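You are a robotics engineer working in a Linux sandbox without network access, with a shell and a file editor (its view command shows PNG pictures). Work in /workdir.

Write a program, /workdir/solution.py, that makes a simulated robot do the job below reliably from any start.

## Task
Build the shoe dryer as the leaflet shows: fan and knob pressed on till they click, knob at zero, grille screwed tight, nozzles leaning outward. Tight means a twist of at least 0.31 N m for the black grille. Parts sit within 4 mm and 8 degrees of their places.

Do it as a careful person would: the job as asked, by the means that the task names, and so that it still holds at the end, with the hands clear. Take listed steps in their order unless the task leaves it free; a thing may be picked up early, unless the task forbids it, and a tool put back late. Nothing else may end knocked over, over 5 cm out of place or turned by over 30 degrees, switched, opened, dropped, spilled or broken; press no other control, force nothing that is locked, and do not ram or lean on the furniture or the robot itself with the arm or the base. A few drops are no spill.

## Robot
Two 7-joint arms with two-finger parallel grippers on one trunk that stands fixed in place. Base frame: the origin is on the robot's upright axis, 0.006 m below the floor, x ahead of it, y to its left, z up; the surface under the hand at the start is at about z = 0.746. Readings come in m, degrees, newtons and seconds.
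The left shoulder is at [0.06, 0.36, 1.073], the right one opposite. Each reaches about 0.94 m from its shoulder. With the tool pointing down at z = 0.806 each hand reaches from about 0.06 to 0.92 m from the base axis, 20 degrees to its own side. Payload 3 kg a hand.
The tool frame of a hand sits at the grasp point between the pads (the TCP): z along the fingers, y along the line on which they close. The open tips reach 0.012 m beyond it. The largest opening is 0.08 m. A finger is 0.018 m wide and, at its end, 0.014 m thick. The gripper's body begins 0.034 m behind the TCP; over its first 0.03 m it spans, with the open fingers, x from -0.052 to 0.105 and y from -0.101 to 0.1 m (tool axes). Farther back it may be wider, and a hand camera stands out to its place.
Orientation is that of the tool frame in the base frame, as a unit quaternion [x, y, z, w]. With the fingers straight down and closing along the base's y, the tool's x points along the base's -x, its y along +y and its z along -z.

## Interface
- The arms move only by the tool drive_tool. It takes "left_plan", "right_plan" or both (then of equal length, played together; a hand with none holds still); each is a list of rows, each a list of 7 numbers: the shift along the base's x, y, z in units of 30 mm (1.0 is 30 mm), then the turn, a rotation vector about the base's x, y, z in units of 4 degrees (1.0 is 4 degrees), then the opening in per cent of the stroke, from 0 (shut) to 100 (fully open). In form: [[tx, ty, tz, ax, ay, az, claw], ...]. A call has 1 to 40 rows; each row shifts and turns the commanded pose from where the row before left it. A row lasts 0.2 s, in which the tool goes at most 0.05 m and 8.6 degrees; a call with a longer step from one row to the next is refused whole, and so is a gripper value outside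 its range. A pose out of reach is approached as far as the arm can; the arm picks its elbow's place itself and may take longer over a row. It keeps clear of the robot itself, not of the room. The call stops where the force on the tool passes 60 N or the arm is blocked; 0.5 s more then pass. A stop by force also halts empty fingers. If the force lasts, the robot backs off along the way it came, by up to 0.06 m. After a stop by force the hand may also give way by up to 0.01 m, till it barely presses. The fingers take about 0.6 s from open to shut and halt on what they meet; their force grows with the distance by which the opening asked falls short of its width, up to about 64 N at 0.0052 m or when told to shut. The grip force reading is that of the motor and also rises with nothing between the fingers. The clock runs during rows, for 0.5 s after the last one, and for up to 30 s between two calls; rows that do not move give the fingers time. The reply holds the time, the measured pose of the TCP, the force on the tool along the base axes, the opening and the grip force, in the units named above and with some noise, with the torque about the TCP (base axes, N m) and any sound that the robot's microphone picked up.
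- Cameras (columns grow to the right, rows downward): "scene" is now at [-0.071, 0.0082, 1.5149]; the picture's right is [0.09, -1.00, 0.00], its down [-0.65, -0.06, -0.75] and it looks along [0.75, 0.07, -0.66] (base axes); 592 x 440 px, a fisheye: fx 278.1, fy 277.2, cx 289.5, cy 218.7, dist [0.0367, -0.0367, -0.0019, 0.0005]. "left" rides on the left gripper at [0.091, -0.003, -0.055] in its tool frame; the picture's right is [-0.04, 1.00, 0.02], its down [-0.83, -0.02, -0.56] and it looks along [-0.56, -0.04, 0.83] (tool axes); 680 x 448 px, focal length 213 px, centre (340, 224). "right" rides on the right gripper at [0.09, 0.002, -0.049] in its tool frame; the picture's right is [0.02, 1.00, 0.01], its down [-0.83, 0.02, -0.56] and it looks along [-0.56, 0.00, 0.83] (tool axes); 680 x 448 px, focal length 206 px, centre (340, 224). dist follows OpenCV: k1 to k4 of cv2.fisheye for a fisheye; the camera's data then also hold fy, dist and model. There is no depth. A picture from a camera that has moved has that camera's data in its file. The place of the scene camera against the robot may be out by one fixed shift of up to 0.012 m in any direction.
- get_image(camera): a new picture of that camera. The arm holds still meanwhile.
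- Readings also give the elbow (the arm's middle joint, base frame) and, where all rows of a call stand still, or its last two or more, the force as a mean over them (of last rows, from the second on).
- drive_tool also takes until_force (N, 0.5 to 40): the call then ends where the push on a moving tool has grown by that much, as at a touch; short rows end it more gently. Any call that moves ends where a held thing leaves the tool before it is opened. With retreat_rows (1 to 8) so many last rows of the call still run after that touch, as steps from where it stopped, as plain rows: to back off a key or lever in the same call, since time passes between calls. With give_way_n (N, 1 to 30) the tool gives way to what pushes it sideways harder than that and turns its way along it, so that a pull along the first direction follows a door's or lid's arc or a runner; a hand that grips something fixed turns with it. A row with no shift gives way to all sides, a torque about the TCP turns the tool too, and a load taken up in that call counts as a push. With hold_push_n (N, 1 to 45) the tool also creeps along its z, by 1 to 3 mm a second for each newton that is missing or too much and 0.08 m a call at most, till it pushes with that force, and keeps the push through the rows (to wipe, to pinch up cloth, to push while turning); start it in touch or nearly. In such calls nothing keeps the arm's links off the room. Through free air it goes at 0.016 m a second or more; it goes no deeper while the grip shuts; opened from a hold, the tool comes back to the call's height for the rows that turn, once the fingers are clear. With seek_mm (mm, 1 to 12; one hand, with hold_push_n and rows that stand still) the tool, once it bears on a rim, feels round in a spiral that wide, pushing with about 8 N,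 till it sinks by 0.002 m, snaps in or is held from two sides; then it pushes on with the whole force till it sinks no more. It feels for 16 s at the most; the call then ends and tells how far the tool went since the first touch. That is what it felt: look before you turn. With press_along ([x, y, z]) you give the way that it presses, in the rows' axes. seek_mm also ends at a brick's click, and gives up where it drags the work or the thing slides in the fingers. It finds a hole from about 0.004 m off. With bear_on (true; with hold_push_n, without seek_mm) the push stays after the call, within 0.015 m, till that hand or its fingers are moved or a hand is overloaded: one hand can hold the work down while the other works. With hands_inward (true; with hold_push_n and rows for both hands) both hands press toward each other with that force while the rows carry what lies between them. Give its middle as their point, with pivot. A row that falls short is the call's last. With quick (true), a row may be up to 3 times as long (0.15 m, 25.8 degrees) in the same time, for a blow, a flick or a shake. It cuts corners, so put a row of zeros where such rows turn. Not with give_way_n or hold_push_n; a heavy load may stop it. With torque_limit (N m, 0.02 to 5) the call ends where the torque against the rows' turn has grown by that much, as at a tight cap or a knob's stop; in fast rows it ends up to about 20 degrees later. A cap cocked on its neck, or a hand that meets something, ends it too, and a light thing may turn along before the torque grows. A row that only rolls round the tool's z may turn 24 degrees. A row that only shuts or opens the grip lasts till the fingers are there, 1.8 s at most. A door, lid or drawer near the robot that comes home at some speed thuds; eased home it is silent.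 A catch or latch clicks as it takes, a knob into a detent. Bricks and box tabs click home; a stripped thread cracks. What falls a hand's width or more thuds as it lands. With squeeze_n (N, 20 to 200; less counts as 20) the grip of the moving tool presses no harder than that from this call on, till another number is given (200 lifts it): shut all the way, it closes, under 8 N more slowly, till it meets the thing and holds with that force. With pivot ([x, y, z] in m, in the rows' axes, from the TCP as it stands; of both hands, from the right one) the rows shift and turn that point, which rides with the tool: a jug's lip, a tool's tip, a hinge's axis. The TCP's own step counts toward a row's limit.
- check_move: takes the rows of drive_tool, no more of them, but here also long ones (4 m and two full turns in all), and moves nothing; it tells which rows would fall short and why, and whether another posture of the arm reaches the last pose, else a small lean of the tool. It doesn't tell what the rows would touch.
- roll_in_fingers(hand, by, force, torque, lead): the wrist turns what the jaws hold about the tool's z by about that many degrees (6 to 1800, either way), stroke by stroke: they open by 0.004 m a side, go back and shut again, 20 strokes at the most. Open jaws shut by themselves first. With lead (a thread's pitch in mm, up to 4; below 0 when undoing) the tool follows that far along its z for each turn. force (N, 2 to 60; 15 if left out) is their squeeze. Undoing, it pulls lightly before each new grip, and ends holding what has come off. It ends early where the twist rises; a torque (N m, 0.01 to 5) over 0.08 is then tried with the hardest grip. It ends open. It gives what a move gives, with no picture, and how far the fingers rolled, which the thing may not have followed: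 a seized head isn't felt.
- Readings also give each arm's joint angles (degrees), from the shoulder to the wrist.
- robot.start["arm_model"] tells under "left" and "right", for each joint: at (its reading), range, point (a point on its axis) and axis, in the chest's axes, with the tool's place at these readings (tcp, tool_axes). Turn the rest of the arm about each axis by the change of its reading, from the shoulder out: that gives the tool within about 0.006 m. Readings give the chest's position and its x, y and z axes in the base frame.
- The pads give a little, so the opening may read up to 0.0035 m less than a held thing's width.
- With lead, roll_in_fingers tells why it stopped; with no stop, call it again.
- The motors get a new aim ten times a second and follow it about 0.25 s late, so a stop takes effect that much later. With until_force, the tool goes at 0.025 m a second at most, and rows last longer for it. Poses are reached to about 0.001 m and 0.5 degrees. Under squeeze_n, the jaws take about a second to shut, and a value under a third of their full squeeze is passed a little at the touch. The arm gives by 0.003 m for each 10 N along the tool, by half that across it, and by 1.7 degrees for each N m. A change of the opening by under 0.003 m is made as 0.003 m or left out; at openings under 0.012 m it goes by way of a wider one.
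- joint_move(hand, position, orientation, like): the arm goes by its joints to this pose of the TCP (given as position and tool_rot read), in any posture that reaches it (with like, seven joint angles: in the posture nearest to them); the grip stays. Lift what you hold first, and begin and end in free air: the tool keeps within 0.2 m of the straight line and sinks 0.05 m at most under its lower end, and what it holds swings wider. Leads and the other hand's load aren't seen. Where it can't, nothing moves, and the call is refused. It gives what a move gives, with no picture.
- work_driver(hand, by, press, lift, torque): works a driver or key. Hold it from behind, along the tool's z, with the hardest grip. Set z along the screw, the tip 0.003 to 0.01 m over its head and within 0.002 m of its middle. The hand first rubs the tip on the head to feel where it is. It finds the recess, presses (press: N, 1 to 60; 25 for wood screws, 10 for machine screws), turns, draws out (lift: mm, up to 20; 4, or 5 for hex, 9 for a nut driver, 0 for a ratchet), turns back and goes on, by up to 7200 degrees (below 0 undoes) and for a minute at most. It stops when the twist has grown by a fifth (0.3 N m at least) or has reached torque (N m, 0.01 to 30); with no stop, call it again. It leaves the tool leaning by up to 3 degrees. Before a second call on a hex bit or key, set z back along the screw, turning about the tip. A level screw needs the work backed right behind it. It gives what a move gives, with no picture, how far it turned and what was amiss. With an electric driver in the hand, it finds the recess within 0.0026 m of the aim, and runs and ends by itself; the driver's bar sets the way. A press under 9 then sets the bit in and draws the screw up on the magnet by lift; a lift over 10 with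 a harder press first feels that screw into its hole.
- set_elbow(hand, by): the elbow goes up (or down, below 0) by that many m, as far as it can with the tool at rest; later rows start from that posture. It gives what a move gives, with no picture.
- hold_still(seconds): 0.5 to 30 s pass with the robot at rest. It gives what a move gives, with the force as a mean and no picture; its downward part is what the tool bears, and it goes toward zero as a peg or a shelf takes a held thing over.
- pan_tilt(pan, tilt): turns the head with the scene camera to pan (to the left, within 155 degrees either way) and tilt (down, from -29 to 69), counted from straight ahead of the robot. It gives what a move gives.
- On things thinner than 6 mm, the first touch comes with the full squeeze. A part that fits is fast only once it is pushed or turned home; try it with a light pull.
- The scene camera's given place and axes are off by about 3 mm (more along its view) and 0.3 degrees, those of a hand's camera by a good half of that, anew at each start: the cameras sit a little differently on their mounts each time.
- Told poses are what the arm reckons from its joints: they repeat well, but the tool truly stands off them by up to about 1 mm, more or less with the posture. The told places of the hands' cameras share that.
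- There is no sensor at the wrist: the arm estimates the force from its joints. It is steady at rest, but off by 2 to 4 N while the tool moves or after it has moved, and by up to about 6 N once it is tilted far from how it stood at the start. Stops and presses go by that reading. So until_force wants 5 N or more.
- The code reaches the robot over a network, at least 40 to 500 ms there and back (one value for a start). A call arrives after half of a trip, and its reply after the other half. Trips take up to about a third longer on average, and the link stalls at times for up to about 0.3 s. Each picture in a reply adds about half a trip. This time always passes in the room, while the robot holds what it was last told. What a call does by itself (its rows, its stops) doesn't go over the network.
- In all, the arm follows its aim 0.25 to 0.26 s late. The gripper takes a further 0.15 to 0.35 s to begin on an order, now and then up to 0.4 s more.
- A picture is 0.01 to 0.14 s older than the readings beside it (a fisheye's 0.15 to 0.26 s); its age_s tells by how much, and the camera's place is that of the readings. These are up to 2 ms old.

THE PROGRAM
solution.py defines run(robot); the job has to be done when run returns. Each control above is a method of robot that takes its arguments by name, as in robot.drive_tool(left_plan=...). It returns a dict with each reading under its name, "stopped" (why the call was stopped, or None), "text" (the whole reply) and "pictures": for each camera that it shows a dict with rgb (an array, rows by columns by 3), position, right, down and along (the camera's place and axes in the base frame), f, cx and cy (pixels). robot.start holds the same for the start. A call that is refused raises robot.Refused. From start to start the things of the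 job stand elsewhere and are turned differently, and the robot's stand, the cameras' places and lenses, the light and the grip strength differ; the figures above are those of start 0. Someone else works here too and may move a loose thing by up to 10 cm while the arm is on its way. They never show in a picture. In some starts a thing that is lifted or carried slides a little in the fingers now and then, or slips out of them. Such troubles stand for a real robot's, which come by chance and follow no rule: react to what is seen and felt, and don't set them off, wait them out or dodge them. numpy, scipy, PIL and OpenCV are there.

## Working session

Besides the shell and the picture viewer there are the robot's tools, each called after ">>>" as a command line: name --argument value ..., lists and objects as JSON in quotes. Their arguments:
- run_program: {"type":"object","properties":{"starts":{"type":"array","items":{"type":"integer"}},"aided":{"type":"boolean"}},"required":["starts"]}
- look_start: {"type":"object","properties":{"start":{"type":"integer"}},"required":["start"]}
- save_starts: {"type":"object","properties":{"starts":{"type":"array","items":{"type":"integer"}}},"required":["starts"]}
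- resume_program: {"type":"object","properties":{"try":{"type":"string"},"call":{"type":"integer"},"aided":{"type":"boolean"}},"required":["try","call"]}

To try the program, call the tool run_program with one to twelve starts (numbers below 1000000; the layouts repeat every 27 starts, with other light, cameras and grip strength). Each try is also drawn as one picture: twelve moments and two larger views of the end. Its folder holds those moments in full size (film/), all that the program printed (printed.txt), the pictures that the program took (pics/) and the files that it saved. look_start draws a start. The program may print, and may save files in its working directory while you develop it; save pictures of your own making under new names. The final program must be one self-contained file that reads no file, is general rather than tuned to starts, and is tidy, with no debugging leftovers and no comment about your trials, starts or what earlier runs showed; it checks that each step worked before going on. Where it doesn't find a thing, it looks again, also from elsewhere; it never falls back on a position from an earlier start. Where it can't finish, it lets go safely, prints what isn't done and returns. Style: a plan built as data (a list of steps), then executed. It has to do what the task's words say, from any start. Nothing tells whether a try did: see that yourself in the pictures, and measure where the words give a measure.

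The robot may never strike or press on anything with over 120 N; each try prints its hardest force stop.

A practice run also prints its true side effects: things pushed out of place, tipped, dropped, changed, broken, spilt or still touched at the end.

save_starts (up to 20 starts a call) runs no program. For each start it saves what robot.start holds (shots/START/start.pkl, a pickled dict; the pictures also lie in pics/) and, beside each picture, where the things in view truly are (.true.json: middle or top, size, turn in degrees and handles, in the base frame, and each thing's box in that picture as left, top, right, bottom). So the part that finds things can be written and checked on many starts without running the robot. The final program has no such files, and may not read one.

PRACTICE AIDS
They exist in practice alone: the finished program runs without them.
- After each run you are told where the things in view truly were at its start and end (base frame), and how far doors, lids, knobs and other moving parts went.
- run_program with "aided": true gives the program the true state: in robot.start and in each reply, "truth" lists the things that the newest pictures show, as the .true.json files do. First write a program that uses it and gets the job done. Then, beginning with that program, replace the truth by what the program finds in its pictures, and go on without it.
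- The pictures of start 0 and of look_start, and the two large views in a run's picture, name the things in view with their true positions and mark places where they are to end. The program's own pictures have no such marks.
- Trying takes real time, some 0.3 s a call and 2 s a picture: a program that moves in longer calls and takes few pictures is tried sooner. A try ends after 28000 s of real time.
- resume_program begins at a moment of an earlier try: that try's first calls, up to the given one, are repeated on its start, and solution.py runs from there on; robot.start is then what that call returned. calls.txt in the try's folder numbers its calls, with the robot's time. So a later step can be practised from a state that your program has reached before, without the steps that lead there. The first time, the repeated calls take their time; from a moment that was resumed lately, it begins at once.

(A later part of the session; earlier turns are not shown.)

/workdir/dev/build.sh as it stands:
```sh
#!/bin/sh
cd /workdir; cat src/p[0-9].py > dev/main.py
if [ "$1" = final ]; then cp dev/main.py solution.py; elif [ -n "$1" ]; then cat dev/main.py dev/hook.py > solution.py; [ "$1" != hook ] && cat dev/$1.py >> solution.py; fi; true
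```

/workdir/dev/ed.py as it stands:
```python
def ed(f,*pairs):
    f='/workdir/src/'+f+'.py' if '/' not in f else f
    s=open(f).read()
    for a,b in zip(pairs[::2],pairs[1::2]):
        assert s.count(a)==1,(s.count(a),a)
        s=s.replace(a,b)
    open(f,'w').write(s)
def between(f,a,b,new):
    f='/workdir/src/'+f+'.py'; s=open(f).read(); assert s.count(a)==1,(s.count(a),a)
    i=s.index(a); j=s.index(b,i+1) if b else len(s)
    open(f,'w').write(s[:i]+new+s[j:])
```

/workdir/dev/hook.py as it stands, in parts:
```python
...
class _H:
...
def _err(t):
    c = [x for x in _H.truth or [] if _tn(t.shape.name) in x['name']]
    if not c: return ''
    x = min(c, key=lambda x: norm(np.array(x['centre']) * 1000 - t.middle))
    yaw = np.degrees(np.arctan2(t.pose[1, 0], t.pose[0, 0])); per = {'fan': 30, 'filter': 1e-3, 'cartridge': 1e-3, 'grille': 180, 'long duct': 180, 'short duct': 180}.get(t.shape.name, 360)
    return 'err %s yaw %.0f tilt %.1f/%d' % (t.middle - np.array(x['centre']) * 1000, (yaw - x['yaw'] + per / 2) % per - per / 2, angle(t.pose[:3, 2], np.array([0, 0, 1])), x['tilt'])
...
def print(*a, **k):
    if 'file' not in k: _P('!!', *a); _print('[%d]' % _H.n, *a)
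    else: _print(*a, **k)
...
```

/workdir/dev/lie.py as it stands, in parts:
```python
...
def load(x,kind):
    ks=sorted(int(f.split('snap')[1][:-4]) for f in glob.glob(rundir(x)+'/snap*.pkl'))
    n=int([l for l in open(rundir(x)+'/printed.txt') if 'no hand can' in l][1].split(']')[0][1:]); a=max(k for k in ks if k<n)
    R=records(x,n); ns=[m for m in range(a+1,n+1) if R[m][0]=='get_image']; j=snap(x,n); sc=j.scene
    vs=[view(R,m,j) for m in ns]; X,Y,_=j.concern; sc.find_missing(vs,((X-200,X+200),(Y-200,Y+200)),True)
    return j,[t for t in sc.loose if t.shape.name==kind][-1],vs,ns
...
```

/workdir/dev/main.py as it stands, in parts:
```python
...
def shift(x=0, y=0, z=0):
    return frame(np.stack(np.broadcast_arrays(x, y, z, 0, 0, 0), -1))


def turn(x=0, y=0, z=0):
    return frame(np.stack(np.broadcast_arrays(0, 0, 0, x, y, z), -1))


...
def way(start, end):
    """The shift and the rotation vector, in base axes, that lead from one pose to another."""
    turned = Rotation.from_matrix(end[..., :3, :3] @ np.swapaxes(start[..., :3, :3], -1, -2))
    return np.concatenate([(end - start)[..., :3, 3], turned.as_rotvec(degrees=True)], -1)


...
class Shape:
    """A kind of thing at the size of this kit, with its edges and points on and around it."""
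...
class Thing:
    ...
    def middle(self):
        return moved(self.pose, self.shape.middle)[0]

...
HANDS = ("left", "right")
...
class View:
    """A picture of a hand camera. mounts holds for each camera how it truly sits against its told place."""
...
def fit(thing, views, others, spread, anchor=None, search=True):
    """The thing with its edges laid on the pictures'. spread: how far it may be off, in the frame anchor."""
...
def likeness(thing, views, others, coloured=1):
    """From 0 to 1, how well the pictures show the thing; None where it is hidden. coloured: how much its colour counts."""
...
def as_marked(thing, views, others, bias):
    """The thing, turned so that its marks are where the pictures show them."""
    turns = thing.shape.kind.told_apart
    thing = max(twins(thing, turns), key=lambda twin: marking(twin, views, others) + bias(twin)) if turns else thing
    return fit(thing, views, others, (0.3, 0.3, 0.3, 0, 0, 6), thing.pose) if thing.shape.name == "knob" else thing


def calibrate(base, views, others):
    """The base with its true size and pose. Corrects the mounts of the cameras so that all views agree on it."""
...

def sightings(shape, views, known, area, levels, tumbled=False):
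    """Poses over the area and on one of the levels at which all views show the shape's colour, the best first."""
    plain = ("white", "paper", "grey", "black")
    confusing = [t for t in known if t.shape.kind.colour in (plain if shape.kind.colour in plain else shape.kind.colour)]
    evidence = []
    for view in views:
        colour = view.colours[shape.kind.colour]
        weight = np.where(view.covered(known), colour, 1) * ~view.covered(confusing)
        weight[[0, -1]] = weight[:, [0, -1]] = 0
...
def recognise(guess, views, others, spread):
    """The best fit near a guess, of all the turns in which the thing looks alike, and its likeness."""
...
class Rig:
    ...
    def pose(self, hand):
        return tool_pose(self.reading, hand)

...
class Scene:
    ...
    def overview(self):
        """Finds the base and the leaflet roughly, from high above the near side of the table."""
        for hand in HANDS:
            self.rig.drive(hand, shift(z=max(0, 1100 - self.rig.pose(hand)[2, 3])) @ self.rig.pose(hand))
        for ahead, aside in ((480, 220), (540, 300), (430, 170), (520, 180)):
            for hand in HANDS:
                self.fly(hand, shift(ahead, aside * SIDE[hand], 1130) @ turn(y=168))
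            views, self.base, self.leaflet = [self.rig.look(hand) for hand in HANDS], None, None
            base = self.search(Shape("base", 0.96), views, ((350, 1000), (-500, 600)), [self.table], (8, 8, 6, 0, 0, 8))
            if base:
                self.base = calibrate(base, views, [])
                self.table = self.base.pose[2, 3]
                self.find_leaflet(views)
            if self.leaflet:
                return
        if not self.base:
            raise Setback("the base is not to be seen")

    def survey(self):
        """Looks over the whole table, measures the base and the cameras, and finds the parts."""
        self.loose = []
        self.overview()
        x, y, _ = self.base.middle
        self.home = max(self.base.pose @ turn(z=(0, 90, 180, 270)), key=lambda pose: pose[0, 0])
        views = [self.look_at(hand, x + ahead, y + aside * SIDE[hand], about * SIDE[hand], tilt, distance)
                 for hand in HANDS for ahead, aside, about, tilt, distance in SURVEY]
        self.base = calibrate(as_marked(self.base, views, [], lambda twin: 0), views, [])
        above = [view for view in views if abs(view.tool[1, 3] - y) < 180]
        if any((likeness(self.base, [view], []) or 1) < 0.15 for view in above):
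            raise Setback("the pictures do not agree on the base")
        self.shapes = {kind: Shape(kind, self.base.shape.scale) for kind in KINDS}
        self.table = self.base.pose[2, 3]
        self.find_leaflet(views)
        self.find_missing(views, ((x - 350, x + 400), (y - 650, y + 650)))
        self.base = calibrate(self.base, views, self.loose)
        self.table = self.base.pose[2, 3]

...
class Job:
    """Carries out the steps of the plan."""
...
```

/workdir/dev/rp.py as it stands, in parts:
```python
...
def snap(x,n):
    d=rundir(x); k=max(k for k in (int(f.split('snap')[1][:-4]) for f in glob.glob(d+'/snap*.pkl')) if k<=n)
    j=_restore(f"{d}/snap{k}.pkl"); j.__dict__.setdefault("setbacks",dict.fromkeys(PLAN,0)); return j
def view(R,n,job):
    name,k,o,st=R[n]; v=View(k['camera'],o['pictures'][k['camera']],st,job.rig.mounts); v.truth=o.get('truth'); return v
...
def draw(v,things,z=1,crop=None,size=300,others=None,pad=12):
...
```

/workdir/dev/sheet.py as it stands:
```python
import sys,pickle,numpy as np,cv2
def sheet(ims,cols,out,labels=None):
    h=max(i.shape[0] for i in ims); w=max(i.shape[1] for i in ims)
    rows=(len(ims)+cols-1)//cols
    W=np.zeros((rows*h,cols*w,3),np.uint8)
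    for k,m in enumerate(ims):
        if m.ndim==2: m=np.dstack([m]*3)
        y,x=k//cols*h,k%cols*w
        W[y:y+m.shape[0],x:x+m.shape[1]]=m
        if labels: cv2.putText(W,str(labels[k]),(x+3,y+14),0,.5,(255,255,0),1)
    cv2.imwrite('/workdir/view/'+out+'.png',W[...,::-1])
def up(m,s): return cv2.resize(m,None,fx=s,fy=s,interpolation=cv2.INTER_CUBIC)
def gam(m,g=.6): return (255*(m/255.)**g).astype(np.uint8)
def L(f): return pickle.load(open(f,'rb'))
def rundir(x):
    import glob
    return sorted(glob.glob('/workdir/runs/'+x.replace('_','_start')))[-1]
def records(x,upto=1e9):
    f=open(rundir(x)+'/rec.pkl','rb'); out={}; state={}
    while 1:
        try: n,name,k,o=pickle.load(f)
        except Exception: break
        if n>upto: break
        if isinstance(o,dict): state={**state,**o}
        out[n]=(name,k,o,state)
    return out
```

```bash
cd /workdir/dev; grep -v drive ../runs/076_start217/log.txt | cut -c1-200 | head -24; cat > sv.py <<'E'
from rp import *
import sys
class Fake:
    class Refused(Exception): pass
    def __init__(s,R): s.start=R[0][2]
def survey_views(x):
    R=records(x,75); job=Job(Fake(R)); ns=[n for n in R if R[n][0]=='get_image'][:14]
    vs=[view(R,n,job) for n in ns]; it=iter(vs)
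    job.rig.look=lambda h: next(it); job.rig.drive=lambda *a,**k: None; job.scene.fly=lambda *a: None; job.scene.look_at=lambda *a: next(it)
    return job,vs,ns
if __name__=='__main__':
    job,vs,ns=survey_views(sys.argv[1])
    try: job.scene.survey()
    except Setback as s: print(s)
    b=job.scene.base; _H.truth=vs[2].truth
    print(b.middle,b.shape.scale,_err(b),[way(np.eye(4),m) for m in job.rig.mounts.values()])
    print([(n,v.hand[0],round(float(likeness(b,[v],[]) or -1),2),round(float(likeness(b,[v],[],0) or -1),2)) for n,v in zip(ns,vs)])
    for t in job.scene.loose: _H.truth=sum((v.truth or [] for v in vs),[]); print(t.shape.name,_err(t))
    sheet([draw(v,[b],crop=b,size=520) for v in vs[2:8]],3,'a',ns[2:8])
E
python3 sv.py 076_217
```

```text
== STEP fan 0 call 0 t 0 cpu 0
  6 img left survey/overview/look
  7 img right survey/overview/look
      search base (array([725.2, 106.7, 764.3]), 'err [ 13.2  10.7 -11.7] yaw 0 tilt 0.0/0')
      search leaflet (array([1032.5,  221.6,  858.8]), '')
  10 t12 R look_at/park/straighten joint 1 [0 0 0] hand=right position=[0.34, -0.31, 1.09] orientation=[0.0, 1.0, 0.0, 6.123233995736766e-17] like=[10.124671655397805, -51.17291889290331, 0.0, 158.908
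  14 img left survey/look_at/look
  17 img left survey/look_at/look
  19 t25 L fly/travel/raise_elbow set_e 1 [0 0 0] hand=left by=0.018653078532462813 -> [720.6 131.5 935.1] F [ 0.6 -1.9 -1.8] Tz -0.22 w80.1 E41
  21 img left survey/look_at/look
  24 img left survey/look_at/look
  27 img left survey/look_at/look
  30 img left survey/look_at/look
  35 t45 L look_at/park/straighten joint 1 [0 0 0] hand=left position=[0.34, 0.41456768245079234, 1.09] orientation=[0.0, 1.0, 0.0, 6.123233995736766e-17] like=[11.027838047020026, -50.97564777121802,
  41 img right survey/look_at/look
  43 img right survey/look_at/look
  46 img right survey/look_at/look
  48 t65 R fly/travel/raise_elbow set_e 1 [0 0 0] hand=right by=0.025906631479444286 -> [ 757.9 -121.   983.7] F [ 0.6 -0.4  1.4] Tz 0.12 w80.1 E44
  50 img right survey/look_at/look
  53 img right survey/look_at/look
  56 img right survey/look_at/look
!! the pictures do not agree on the base
!! Not done: fan, filter, grille, knob, first cartridge, second cartridge, first long duct, second long duct, first high nozzle, second high nozzle, first short duct, second short duct, first low nozz
!! time 73.3 cpu 5
the pictures do not agree on the baseTraceback (most recent call last):
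  File "/workdir/dev/sv.py", line 15, in <module>
    b=job.scene.base; _H.truth=vs[2].truth
                      ^^
NameError: name '_H' is not defined
```

View /workdir/view/a.png

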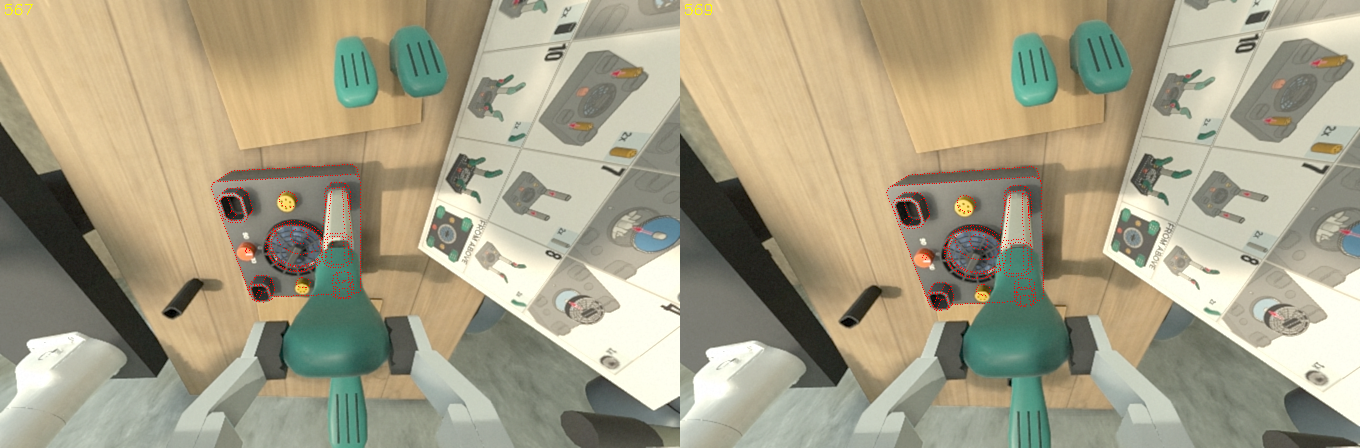

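```bash
cd /workdir/dev; sed -i 's/^from rp import \*/from rp import *\nfrom rp import _H,_err/' sv.py; python3 sv.py 076_217
```

```text
the pictures do not agree on the base
[720.84 102.14 774.58] 0.9387027761486726 err [ 8.84  6.14 -1.42] yaw 1 tilt 0.1/0 [array([ 5.34,  3.91, -1.78, -0.19, -1.14, -0.27]), array([ 2.43,  4.3 , -1.45, -0.32, -0.42, -0.38])]
[(6, 'l', 0.18, 0.18), (7, 'r', 0.36, 0.36), (14, 'l', 0.12, 0.12), (17, 'l', 0.14, 0.14), (21, 'l', 0.09, 0.09), (24, 'l', 0.12, 0.12), (27, 'l', 0.14, 0.14), (30, 'l', -1.0, -1.0), (41, 'r', 0.15, 0.15), (43, 'r', 0.4, 0.4), (46, 'r', 0.19, 0.19), (50, 'r', 0.18, 0.18), (53, 'r', 0.52, 0.52), (56, 'r', -1.0, -1.0)]
```

View /workdir/view/a.png

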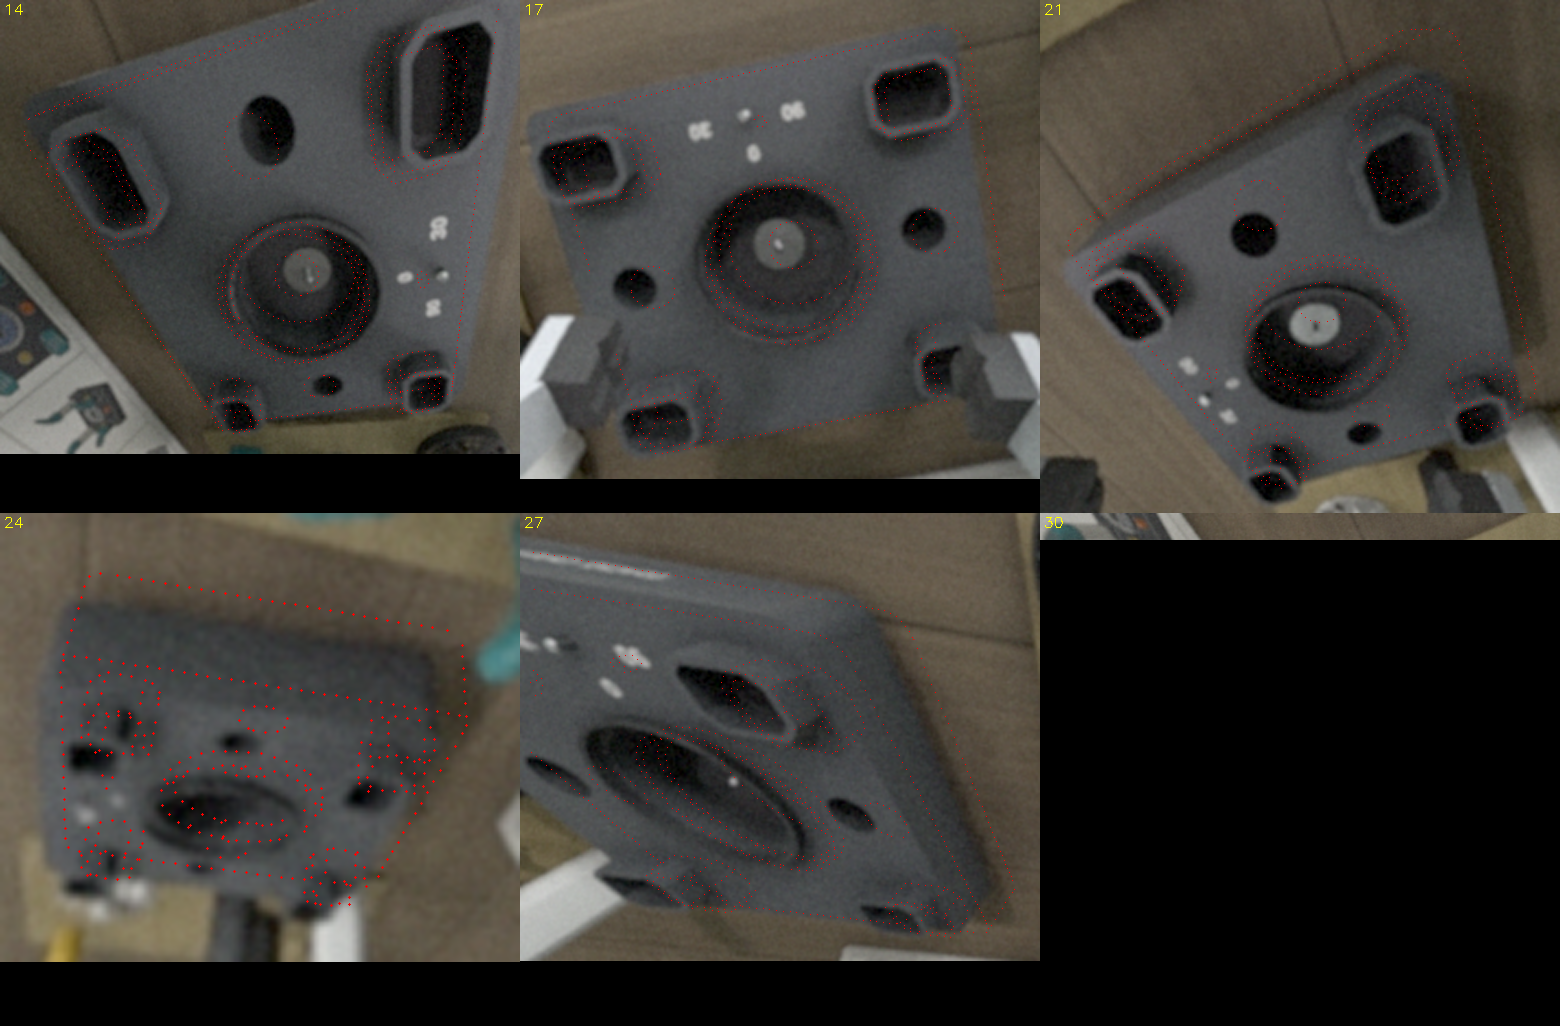

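```bash
cd /workdir/dev && python3 - <<'E'
from ed import *
ed('p2','''def sightings(shape, views, known, area, levels, tumbled=False):''','''def measured_anew(base, views):
    """The base and the cameras calibrated from scratch, from a guess whose size and pose may be well off."""
    views[0].mounts.update(dict.fromkeys(HANDS, np.eye(4)))
    fits = [recognise(Thing(Shape("base", scale), base.pose), views, [], (9, 9, 9, 0, 0, 3)) for scale in (0.93, 0.96, 0.99)]
    return calibrate(max(fits, key=lambda pair: pair[0])[1], views, [])


def sightings(shape, views, known, area, levels, tumbled=False):''')
ed('p4','''                self.base = calibrate(base, views, [])
''','''                self.base = measured_anew(base, views)
''','''        self.base = calibrate(as_marked(self.base, views, [], lambda twin: 0), views, [])
''','''        self.base = calibrate(as_marked(measured_anew(self.base, views), views, [], lambda twin: 0), views, [])
''')
E
./build.sh; time python3 sv.py 076_217; grep -n '"base":' -A3 main.py | cut -c1-200
```

```text
[711.79  96.1  777.47] 0.9253098021713131 err [-0.21  0.1   1.47] yaw 0 tilt 0.1/0 [array([ 0.17,  0.72,  2.  ,  0.09, -0.12,  0.12]), array([ 1.99, -1.4 , -0.48,  0.1 , -0.1 , -0.04])]
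[(6, 'l', 0.39, 0.39), (7, 'r', 0.63, 0.63), (14, 'l', 0.48, 0.48), (17, 'l', 0.41, 0.41), (21, 'l', 0.51, 0.51), (24, 'l', 0.45, 0.45), (27, 'l', 0.43, 0.43), (30, 'l', -1.0, -1.0), (41, 'r', 0.59, 0.59), (43, 'r', 0.63, 0.63), (46, 'r', 0.68, 0.68), (50, 'r', 0.65, 0.65), (53, 'r', 0.66, 0.66), (56, 'r', -1.0, -1.0)]
nozzle err [-0.92 -0.16 -0.83] yaw -0 tilt 0.0/0
nozzle err [-0.43 -0.19 -0.83] yaw -0 tilt 0.0/0
nozzle err [-0.65 -0.53 -0.18] yaw 0 tilt 0.0/0
nozzle err [ 0.18 -0.74  0.16] yaw 0 tilt 0.0/0
filter err [-1.64  0.64 -0.51] yaw -0 tilt 0.0/0
knob err [-1.29  0.14 -1.25] yaw 3 tilt 0.0/0
fan err [-1.05 -0.37  0.71] yaw 3 tilt 0.0/0
long duct err [ 0.01 -0.04 -1.05] yaw -0 tilt 0.0/0
long duct err [0.08 0.22 0.14] yaw -0 tilt 0.0/0
grille err [-0.92 -0.14 -0.42] yaw -0 tilt 0.0/0
short duct err [-0.64 -0.45  0.13] yaw 0 tilt 0.0/0
short duct err [-0.04  0.41  0.44] yaw -1 tilt 0.0/0
cartridge err [-0.81 -0.72  0.41] yaw -0 tilt 0.0/0
cartridge err [-0.75  0.36  0.93] yaw -0 tilt 0.0/0
244:    "base": Kind("grey", base_faces(), alike=spun(90), marks=((LABELS, LABELS * (1, -1, 1)),), told_apart=spun(180),
245-                 holds=tuple(((x, y, 74), 36, 8, ACROSS, 0) for x, y in product((-86, 86), (-76, 76)))),
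246-    "leaflet": Kind("paper", leaflet_faces(), swing=30),
247-    "nozzle": Kind("teal", nozzle_faces(), (UPRIGHT, UPRIGHT, (0, -131, 0), (0, 75, 0), (87, 0, 0), (-87, 0, 0)),
real	1m26.328s
user	1m24.141s
sys	0m0.475s
```

```bash
cd /workdir/dev; cat > sv2.py <<'E'
from sv import *
import rp,multiprocessing as mp
def one(x):
    job,vs,ns=survey_views(x); sc=job.scene; ref=snap(x,130).scene
    if not ref.shapes: return x+' no ref'
    sc.find_missing=lambda *a,**k:None
    sc.find_leaflet=lambda v:setattr(sc,'leaflet',ref.leaflet)
    ov=sc.overview; got={}
    def o(): ov(); got['o']=sc.base
    sc.overview=o; t=time.process_time()
    try: sc.survey()
    except (Setback,StopIteration) as s: return x+' FAIL '+repr(s)
    t=time.process_time()-t; b=sc.base; rng=np.random.default_rng(1); errs=[]
    lk=min(likeness(b,[v],[]) or 1 for v in vs[2:] if abs(v.tool[1,3]-b.middle[1])<180)
    for i in range(2):
        d=rng.normal(size=3); d*=20/norm(d)
        g=measured_anew(Thing(b.shape,shift(*d)@b.pose@turn(z=rng.normal(0,2)+90*i)),vs[2:]); g=calibrate(as_marked(g,vs[2:],[],lambda t:0),vs[2:],[])
        errs.append(norm(way(b.pose,g.pose)))
    return '%s over %.1f final %.1f dscale %.3f lk %.2f pert %s cpu %.0f'%(x,norm(got['o'].middle-b.middle),norm(way(ref.base.pose,b.pose)),b.shape.scale-ref.base.shape.scale,lk,np.round(errs,1),t)
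xs=[d.split('/')[-2].replace('start','') for d in sorted(glob.glob('/workdir/runs/06[3467]_*/rec.pkl'))]
with mp.Pool(2) as p:
    for r in p.imap(one,xs): print(r,flush=True)
E
timeout 570 python3 sv2.py
```

```text
063_135 over 1.9 final 0.6 dscale -0.000 lk 0.66 pert [0. 0.] cpu 13
063_136 over 3.1 final 0.3 dscale 0.000 lk 0.70 pert [0. 0.] cpu 9
063_137 no ref
063_138 over 0.7 final 0.5 dscale 0.000 lk 0.71 pert [0. 0.] cpu 9
063_139 over 5.6 final 28.4 dscale -0.001 lk 0.61 pert [0. 0.] cpu 9
063_140 no ref
063_141 over 0.9 final 0.7 dscale 0.000 lk 0.66 pert [0. 0.] cpu 7
063_142 over 2.8 final 0.3 dscale 0.000 lk 0.66 pert [0. 0.] cpu 8
063_143 over 1.7 final 0.3 dscale -0.000 lk 0.58 pert [0. 0.] cpu 8
063_144 over 4.9 final 0.9 dscale 0.000 lk 0.55 pert [0. 0.] cpu 7
063_145 over 5.0 final 0.9 dscale -0.000 lk 0.59 pert [0. 0.] cpu 8
063_146 over 2.3 final 0.3 dscale -0.000 lk 0.51 pert [0. 0.] cpu 9
064_139 over 4.7 final 26.7 dscale -0.000 lk 0.47 pert [0. 0.] cpu 8
064_140 over 1.0 final 42.3 dscale 0.000 lk 0.48 pert [0. 0.] cpu 10
064_147 over 0.9 final 0.6 dscale 0.000 lk 0.70 pert [0. 0.] cpu 9
064_148 over 6.5 final 0.9 dscale -0.000 lk 0.51 pert [0. 0.] cpu 9
064_149 over 0.7 final 0.7 dscale 0.000 lk 0.72 pert [0. 0.] cpu 8
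064_150 over 2.6 final 0.3 dscale 0.000 lk 0.64 pert [0. 0.] cpu 8
064_151 over 6.3 final 0.8 dscale -0.000 lk 0.48 pert [0. 0.] cpu 10
064_152 over 4.4 final 1.5 dscale 0.000 lk 0.61 pert [0. 0.] cpu 8
064_153 over 2.1 final 0.8 dscale -0.000 lk 0.66 pert [0. 0.] cpu 8
064_154 over 1.7 final 0.3 dscale 0.000 lk 0.56 pert [0. 0.] cpu 9
064_155 over 1.7 final 0.8 dscale -0.000 lk 0.42 pert [0. 0.] cpu 9
064_156 over 4.3 final 0.8 dscale -0.000 lk 0.58 pert [0. 0.] cpu 8
066_157 no ref
066_158 over 1.3 final 0.4 dscale -0.000 lk 0.49 pert [0. 0.] cpu 10
066_159 over 3.0 final 0.6 dscale -0.000 lk 0.54 pert [0. 0.] cpu 8
066_160 over 2.3 final 0.7 dscale 0.000 lk 0.70 pert [0. 0.] cpu 8
066_161 over 2.1 final 0.4 dscale -0.000 lk 0.66 pert [0. 0.] cpu 10
066_162 over 6.8 final 0.5 dscale -0.000 lk 0.67 pert [0. 0.] cpu 12
066_163 over 1.3 final 1.0 dscale 0.000 lk 0.57 pert [0. 0.] cpu 8
066_164 no ref
066_165 over 1.2 final 0.5 dscale -0.000 lk 0.59 pert [0. 0.] cpu 9
066_166 over 2.8 final 42.6 dscale -0.000 lk 0.55 pert [0. 0.] cpu 8
066_167 no ref
066_168 over 3.2 final 0.9 dscale 0.000 lk 0.45 pert [0. 0.] cpu 8
067_169 over 3.1 final 0.4 dscale -0.000 lk 0.71 pert [0. 0.] cpu 8
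067_170 over 2.7 final 0.5 dscale -0.000 lk 0.63 pert [0. 0.] cpu 9
067_171 over 1.4 final 0.4 dscale -0.000 lk 0.46 pert [0. 0.] cpu 11
067_172 over 3.3 final 3.0 dscale -0.000 lk 0.67 pert [0. 0.] cpu 9
067_173 over 1.8 final 0.5 dscale -0.000 lk 0.65 pert [0. 0.] cpu 8
067_174 over 2.6 final 0.2 dscale -0.000 lk 0.65 pert [0. 0.] cpu 11
067_175 over 6.3 final 0.5 dscale -0.000 lk 0.59 pert [0. 0.] cpu 9
067_176 over 2.1 final 0.4 dscale -0.000 lk 0.56 pert [0. 0.] cpu 8
067_177 over 6.2 final 1.0 dscale -0.000 lk 0.60 pert [0. 0.] cpu 7
067_178 over 1.6 final 0.5 dscale 0.000 lk 0.44 pert [0. 0.] cpu 11
067_179 over 3.4 final 0.5 dscale -0.000 lk 0.61 pert [0. 0.] cpu 9
067_180 over 6.0 final 0.2 dscale -0.000 lk 0.62 pert [0. 0.] cpu 10
```

```bash
cd /workdir; for r in 063_start139 064_start139 064_start140 066_start166; do grep -m1 ROUTE runs/$r/log.txt | cut -c1-100; done; ls shots | sort -n | tr '\n' ' ' | cut -c1-900; ls dev/*.py | xargs -n1 basename | tr '\n' ' '; ls shots/1003 shots/1003/pics 2>/dev/null
```

```text
  ROUTE base [750.2 -87.3 774.2] draw right g34 lean0
  ROUTE base [750.2 -87.3 773.9] draw right g34 lean0
  ROUTE base [736.3  21.1 782.4] draw left g109 lean0
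  ROUTE base [749.1 -88.3 774. ] draw right g34 lean0
0 1 2 3 4 5 6 7 8 9 10 11 12 13 14 15 16 17 18 19 20 21 22 23 24 25 26 27 28 29 30 31 54 55 1003 1004 1006 1007 1008 1011 1012 1013 1016 1017 1020 1022 1023 1024 1030 1031 1033 1034 1035 1038 1039 1040 1043 1044 1047 1049 1050 1051 1057 1058 1060 1061 1062 1065 1066 1067 1070 1071 1074 1076 1077 1078 1084 1085 1087 1088 1089 1092 1093 1094 1097 1098 1101 1103 1104 1105 1111 1112 1114 1115 1116 1119 1120 1121 1124 1125 1128 1130 1131 1132 1138 1139 1141 1142 1143 1146 1147 1148 1151 1152 
am21.py cam.py ck.py col.py ct.py det.py dr.py dt.py e.py e1.py ed.py ev.py exp0.py fitbase.py fitlib.py fitnoz.py fitparts.py g0.py g1.py hook.py ins.py kin.py kn.py leaf.py lf.py lf2.py lib0.py lie.py ly.py main.py mk0.py mk1.py mk2.py mk3.py mk4.py na.py onesurvey.py r.py rf.py rp.py sd.py sheet.py slip.py sv.py sv2.py sv3.py t1.py t10.py t11.py t12.py t13.py t14.py t15.py t153.py t155.py t161.py t2.py t3.py t4.py t5.py t6.py t7.py t8.py t9.py tr.py truths.py tw.py util.py v.py why.py x1.py x2.py x3.py shots/1003:
pics
start.pkl

shots/1003/pics:
000_left.json
000_left.png
000_left.true.json
000_right.json
000_right.png
000_right.true.json
000_scene.json
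000_scene.png
000_scene.true.json
```

>>> save_starts --starts '[217,700,701,702,703,704,705,706,707,708,709,710,711,712,713,714,715,716,717,718]'

```text
shots/217: start.pkl, pics/000_scene.true.json, pics/000_right.true.json, pics/000_left.true.json
shots/700: start.pkl, pics/000_scene.true.json, pics/000_right.true.json, pics/000_left.true.json
shots/701: start.pkl, pics/000_scene.true.json, pics/000_right.true.json, pics/000_left.true.json
shots/702: start.pkl, pics/000_scene.true.json, pics/000_right.true.json, pics/000_left.true.json
shots/703: start.pkl, pics/000_scene.true.json, pics/000_right.true.json, pics/000_left.true.json
shots/704: start.pkl, pics/000_scene.true.json, pics/000_right.true.json, pics/000_left.true.json
shots/705: start.pkl, pics/000_scene.true.json, pics/000_right.true.json, pics/000_left.true.json
shots/706: start.pkl, pics/000_scene.true.json, pics/000_right.true.json, pics/000_left.true.json
shots/707: start.pkl, pics/000_scene.true.json, pics/000_right.true.json, pics/000_left.true.json
shots/708: start.pkl, pics/000_scene.true.json, pics/000_right.true.json, pics/000_left.true.json
shots/709: start.pkl, pics/000_scene.true.json, pics/000_right.true.json, pics/000_left.true.json
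shots/710: start.pkl, pics/000_scene.true.json, pics/000_right.true.json, pics/000_left.true.json
shots/711: start.pkl, pics/000_scene.true.json, pics/000_right.true.json, pics/000_left.true.json
shots/712: start.pkl, pics/000_scene.true.json, pics/000_right.true.json, pics/000_left.true.json
shots/713: start.pkl, pics/000_scene.true.json, pics/000_right.true.json, pics/000_left.true.json
shots/714: start.pkl, pics/000_scene.true.json, pics/000_right.true.json, pics/000_left.true.json
shots/715: start.pkl, pics/000_scene.true.json, pics/000_right.true.json, pics/000_left.true.json
shots/716: start.pkl, pics/000_scene.true.json, pics/000_right.true.json, pics/000_left.true.json
shots/717: start.pkl, pics/000_scene.true.json, pics/000_right.true.json, pics/000_left.true.json
shots/718: start.pkl, pics/000_scene.true.json, pics/000_right.true.json, pics/000_left.true.json
```

>>> save_starts --starts '[719,720,721,722,723,724,725,726,727,728,729,730,731,732,733,734,735,736,737,738]'

```text
shots/719: start.pkl, pics/000_scene.true.json, pics/000_right.true.json, pics/000_left.true.json
shots/720: start.pkl, pics/000_scene.true.json, pics/000_right.true.json, pics/000_left.true.json
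shots/721: start.pkl, pics/000_scene.true.json, pics/000_right.true.json, pics/000_left.true.json
shots/722: start.pkl, pics/000_scene.true.json, pics/000_right.true.json, pics/000_left.true.json
shots/723: start.pkl, pics/000_scene.true.json, pics/000_right.true.json, pics/000_left.true.json
shots/724: start.pkl, pics/000_scene.true.json, pics/000_right.true.json, pics/000_left.true.json
shots/725: start.pkl, pics/000_scene.true.json, pics/000_right.true.json, pics/000_left.true.json
shots/726: start.pkl, pics/000_scene.true.json, pics/000_right.true.json, pics/000_left.true.json
shots/727: start.pkl, pics/000_scene.true.json, pics/000_right.true.json, pics/000_left.true.json
shots/728: start.pkl, pics/000_scene.true.json, pics/000_right.true.json, pics/000_left.true.json
shots/729: start.pkl, pics/000_scene.true.json, pics/000_right.true.json, pics/000_left.true.json
shots/730: start.pkl, pics/000_scene.true.json, pics/000_right.true.json, pics/000_left.true.json
shots/731: start.pkl, pics/000_scene.true.json, pics/000_right.true.json, pics/000_left.true.json
shots/732: start.pkl, pics/000_scene.true.json, pics/000_right.true.json, pics/000_left.true.json
shots/733: start.pkl, pics/000_scene.true.json, pics/000_right.true.json, pics/000_left.true.json
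shots/734: start.pkl, pics/000_scene.true.json, pics/000_right.true.json, pics/000_left.true.json
shots/735: start.pkl, pics/000_scene.true.json, pics/000_right.true.json, pics/000_left.true.json
shots/736: start.pkl, pics/000_scene.true.json, pics/000_right.true.json, pics/000_left.true.json
shots/737: start.pkl, pics/000_scene.true.json, pics/000_right.true.json, pics/000_left.true.json
shots/738: start.pkl, pics/000_scene.true.json, pics/000_right.true.json, pics/000_left.true.json
```

>>> save_starts --starts '[739,740,741,742,743,744,745,746,747,748,749,750,751,752,753,754,755,756,757,758]'

```text
shots/739: start.pkl, pics/000_scene.true.json, pics/000_right.true.json, pics/000_left.true.json
shots/740: start.pkl, pics/000_scene.true.json, pics/000_right.true.json, pics/000_left.true.json
shots/741: start.pkl, pics/000_scene.true.json, pics/000_right.true.json, pics/000_left.true.json
shots/742: start.pkl, pics/000_scene.true.json, pics/000_right.true.json, pics/000_left.true.json
shots/743: start.pkl, pics/000_scene.true.json, pics/000_right.true.json, pics/000_left.true.json
shots/744: start.pkl, pics/000_scene.true.json, pics/000_right.true.json, pics/000_left.true.json
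shots/745: start.pkl, pics/000_scene.true.json, pics/000_right.true.json, pics/000_left.true.json
shots/746: start.pkl, pics/000_scene.true.json, pics/000_right.true.json, pics/000_left.true.json
shots/747: start.pkl, pics/000_scene.true.json, pics/000_right.true.json, pics/000_left.true.json
shots/748: start.pkl, pics/000_scene.true.json, pics/000_right.true.json, pics/000_left.true.json
shots/749: start.pkl, pics/000_scene.true.json, pics/000_right.true.json, pics/000_left.true.json
shots/750: start.pkl, pics/000_scene.true.json, pics/000_right.true.json, pics/000_left.true.json
shots/751: start.pkl, pics/000_scene.true.json, pics/000_right.true.json, pics/000_left.true.json
shots/752: start.pkl, pics/000_scene.true.json, pics/000_right.true.json, pics/000_left.true.json
shots/753: start.pkl, pics/000_scene.true.json, pics/000_right.true.json, pics/000_left.true.json
shots/754: start.pkl, pics/000_scene.true.json, pics/000_right.true.json, pics/000_left.true.json
shots/755: start.pkl, pics/000_scene.true.json, pics/000_right.true.json, pics/000_left.true.json
shots/756: start.pkl, pics/000_scene.true.json, pics/000_right.true.json, pics/000_left.true.json
shots/757: start.pkl, pics/000_scene.true.json, pics/000_right.true.json, pics/000_left.true.json
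shots/758: start.pkl, pics/000_scene.true.json, pics/000_right.true.json, pics/000_left.true.json
```

```bash
cd /workdir/dev; cat > rank.py <<'E'
from rp import *
import json,os
rows=[]
for d in glob.glob('/workdir/shots/*'):
    s=int(d.split('/')[-1]); st=L(d+'/start.pkl'); tr=[]
    for c in ('scene','left','right'):
        j=json.load(open(f'{d}/pics/000_{c}.true.json')); tr+=j if isinstance(j,list) else j.get('things',[])
    b=[t for t in tr if 'dryer base' in t['name']]
    if not b: continue
    b=b[0]; out=[]
    for h in HANDS:
        v=View(h,st['pictures'][h],st,{h:np.eye(4)}); best=0
        for sc in (0.93,0.96,0.99):
            sh=Shape('base',sc); t=Thing(sh,shift(*np.array(b['centre'])*1000)@turn(z=b['yaw'])@shift(*-sh.middle))
            best=max(best,likeness(fit(t,[v],[],(3,3,3,0,0,1)),[v],[],0) or 1)
        out+=[best,np.median(v.rgb)]
    rows.append((min(out[0],out[2]),s,out))
for m,s,o in sorted(rows)[:26]: print(s,'L%d'%(s%27),np.round(o,2),'run' if glob.glob(f'/workdir/runs/*_start{s}') else '')
print(len(rows),np.median([r[0] for r in rows]))
E
python3 rank.py
```

```text
217 L1 [ 0.38 56.    0.67 67.  ] run
741 L12 [ 0.47 78.    0.52 88.  ] 
1076 L23 [  0.47  82.     0.57 122.  ] run
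743 L14 [ 0.48 61.    0.52 87.  ] 
54 L0 [ 0.48 89.    0.58 92.  ] 
19 L19 [ 0.48 74.    0.66 83.  ] run
1034 L8 [ 0.49 89.    0.59 93.  ] 
712 L10 [ 0.56 63.    0.5  69.  ] 
1152 L18 [ 0.5 60.   0.6 73. ] 
746 L17 [ 0.51 82.    0.62 81.  ] 
9 L9 [  0.53  83.     0.71 107.  ] run
744 L15 [ 0.53 80.    0.61 92.  ] 
728 L26 [ 0.53 89.    0.73 64.  ] 
1120 L13 [ 0.53 75.    0.67 79.  ] run
1058 L5 [  0.53  92.     0.65 138.  ] 
751 L22 [  0.61  86.     0.54 101.  ] 
700 L25 [  0.54 101.     0.73  95.  ] 
750 L21 [ 0.55 85.    0.67 79.  ] 
22 L22 [  0.55  85.     0.58 103.  ] run
1071 L18 [  0.56  84.     0.74 113.  ] 
8 L8 [  0.56 108.     0.65 129.  ] run
24 L24 [ 0.73 74.    0.56 93.  ] run
1023 L24 [  0.56  92.     0.67 100.  ] 
1 L1 [ 0.57 81.    0.58 96.  ] run
1084 L4 [ 0.64 59.    0.57 82.  ] 
26 L26 [ 0.58 92.    0.57 88.  ] run
174 0.6428554607936353
```

```bash
cd /workdir && dev/build.sh hook && cp -r src src_bak_077 && rm -rf runs/074_start* && tail -1 solution.py | cut -c1-80
```

```text
_wrap(Rig, 'weigh', None, lambda s, r, *a: setattr(_H, 'w', r))
```

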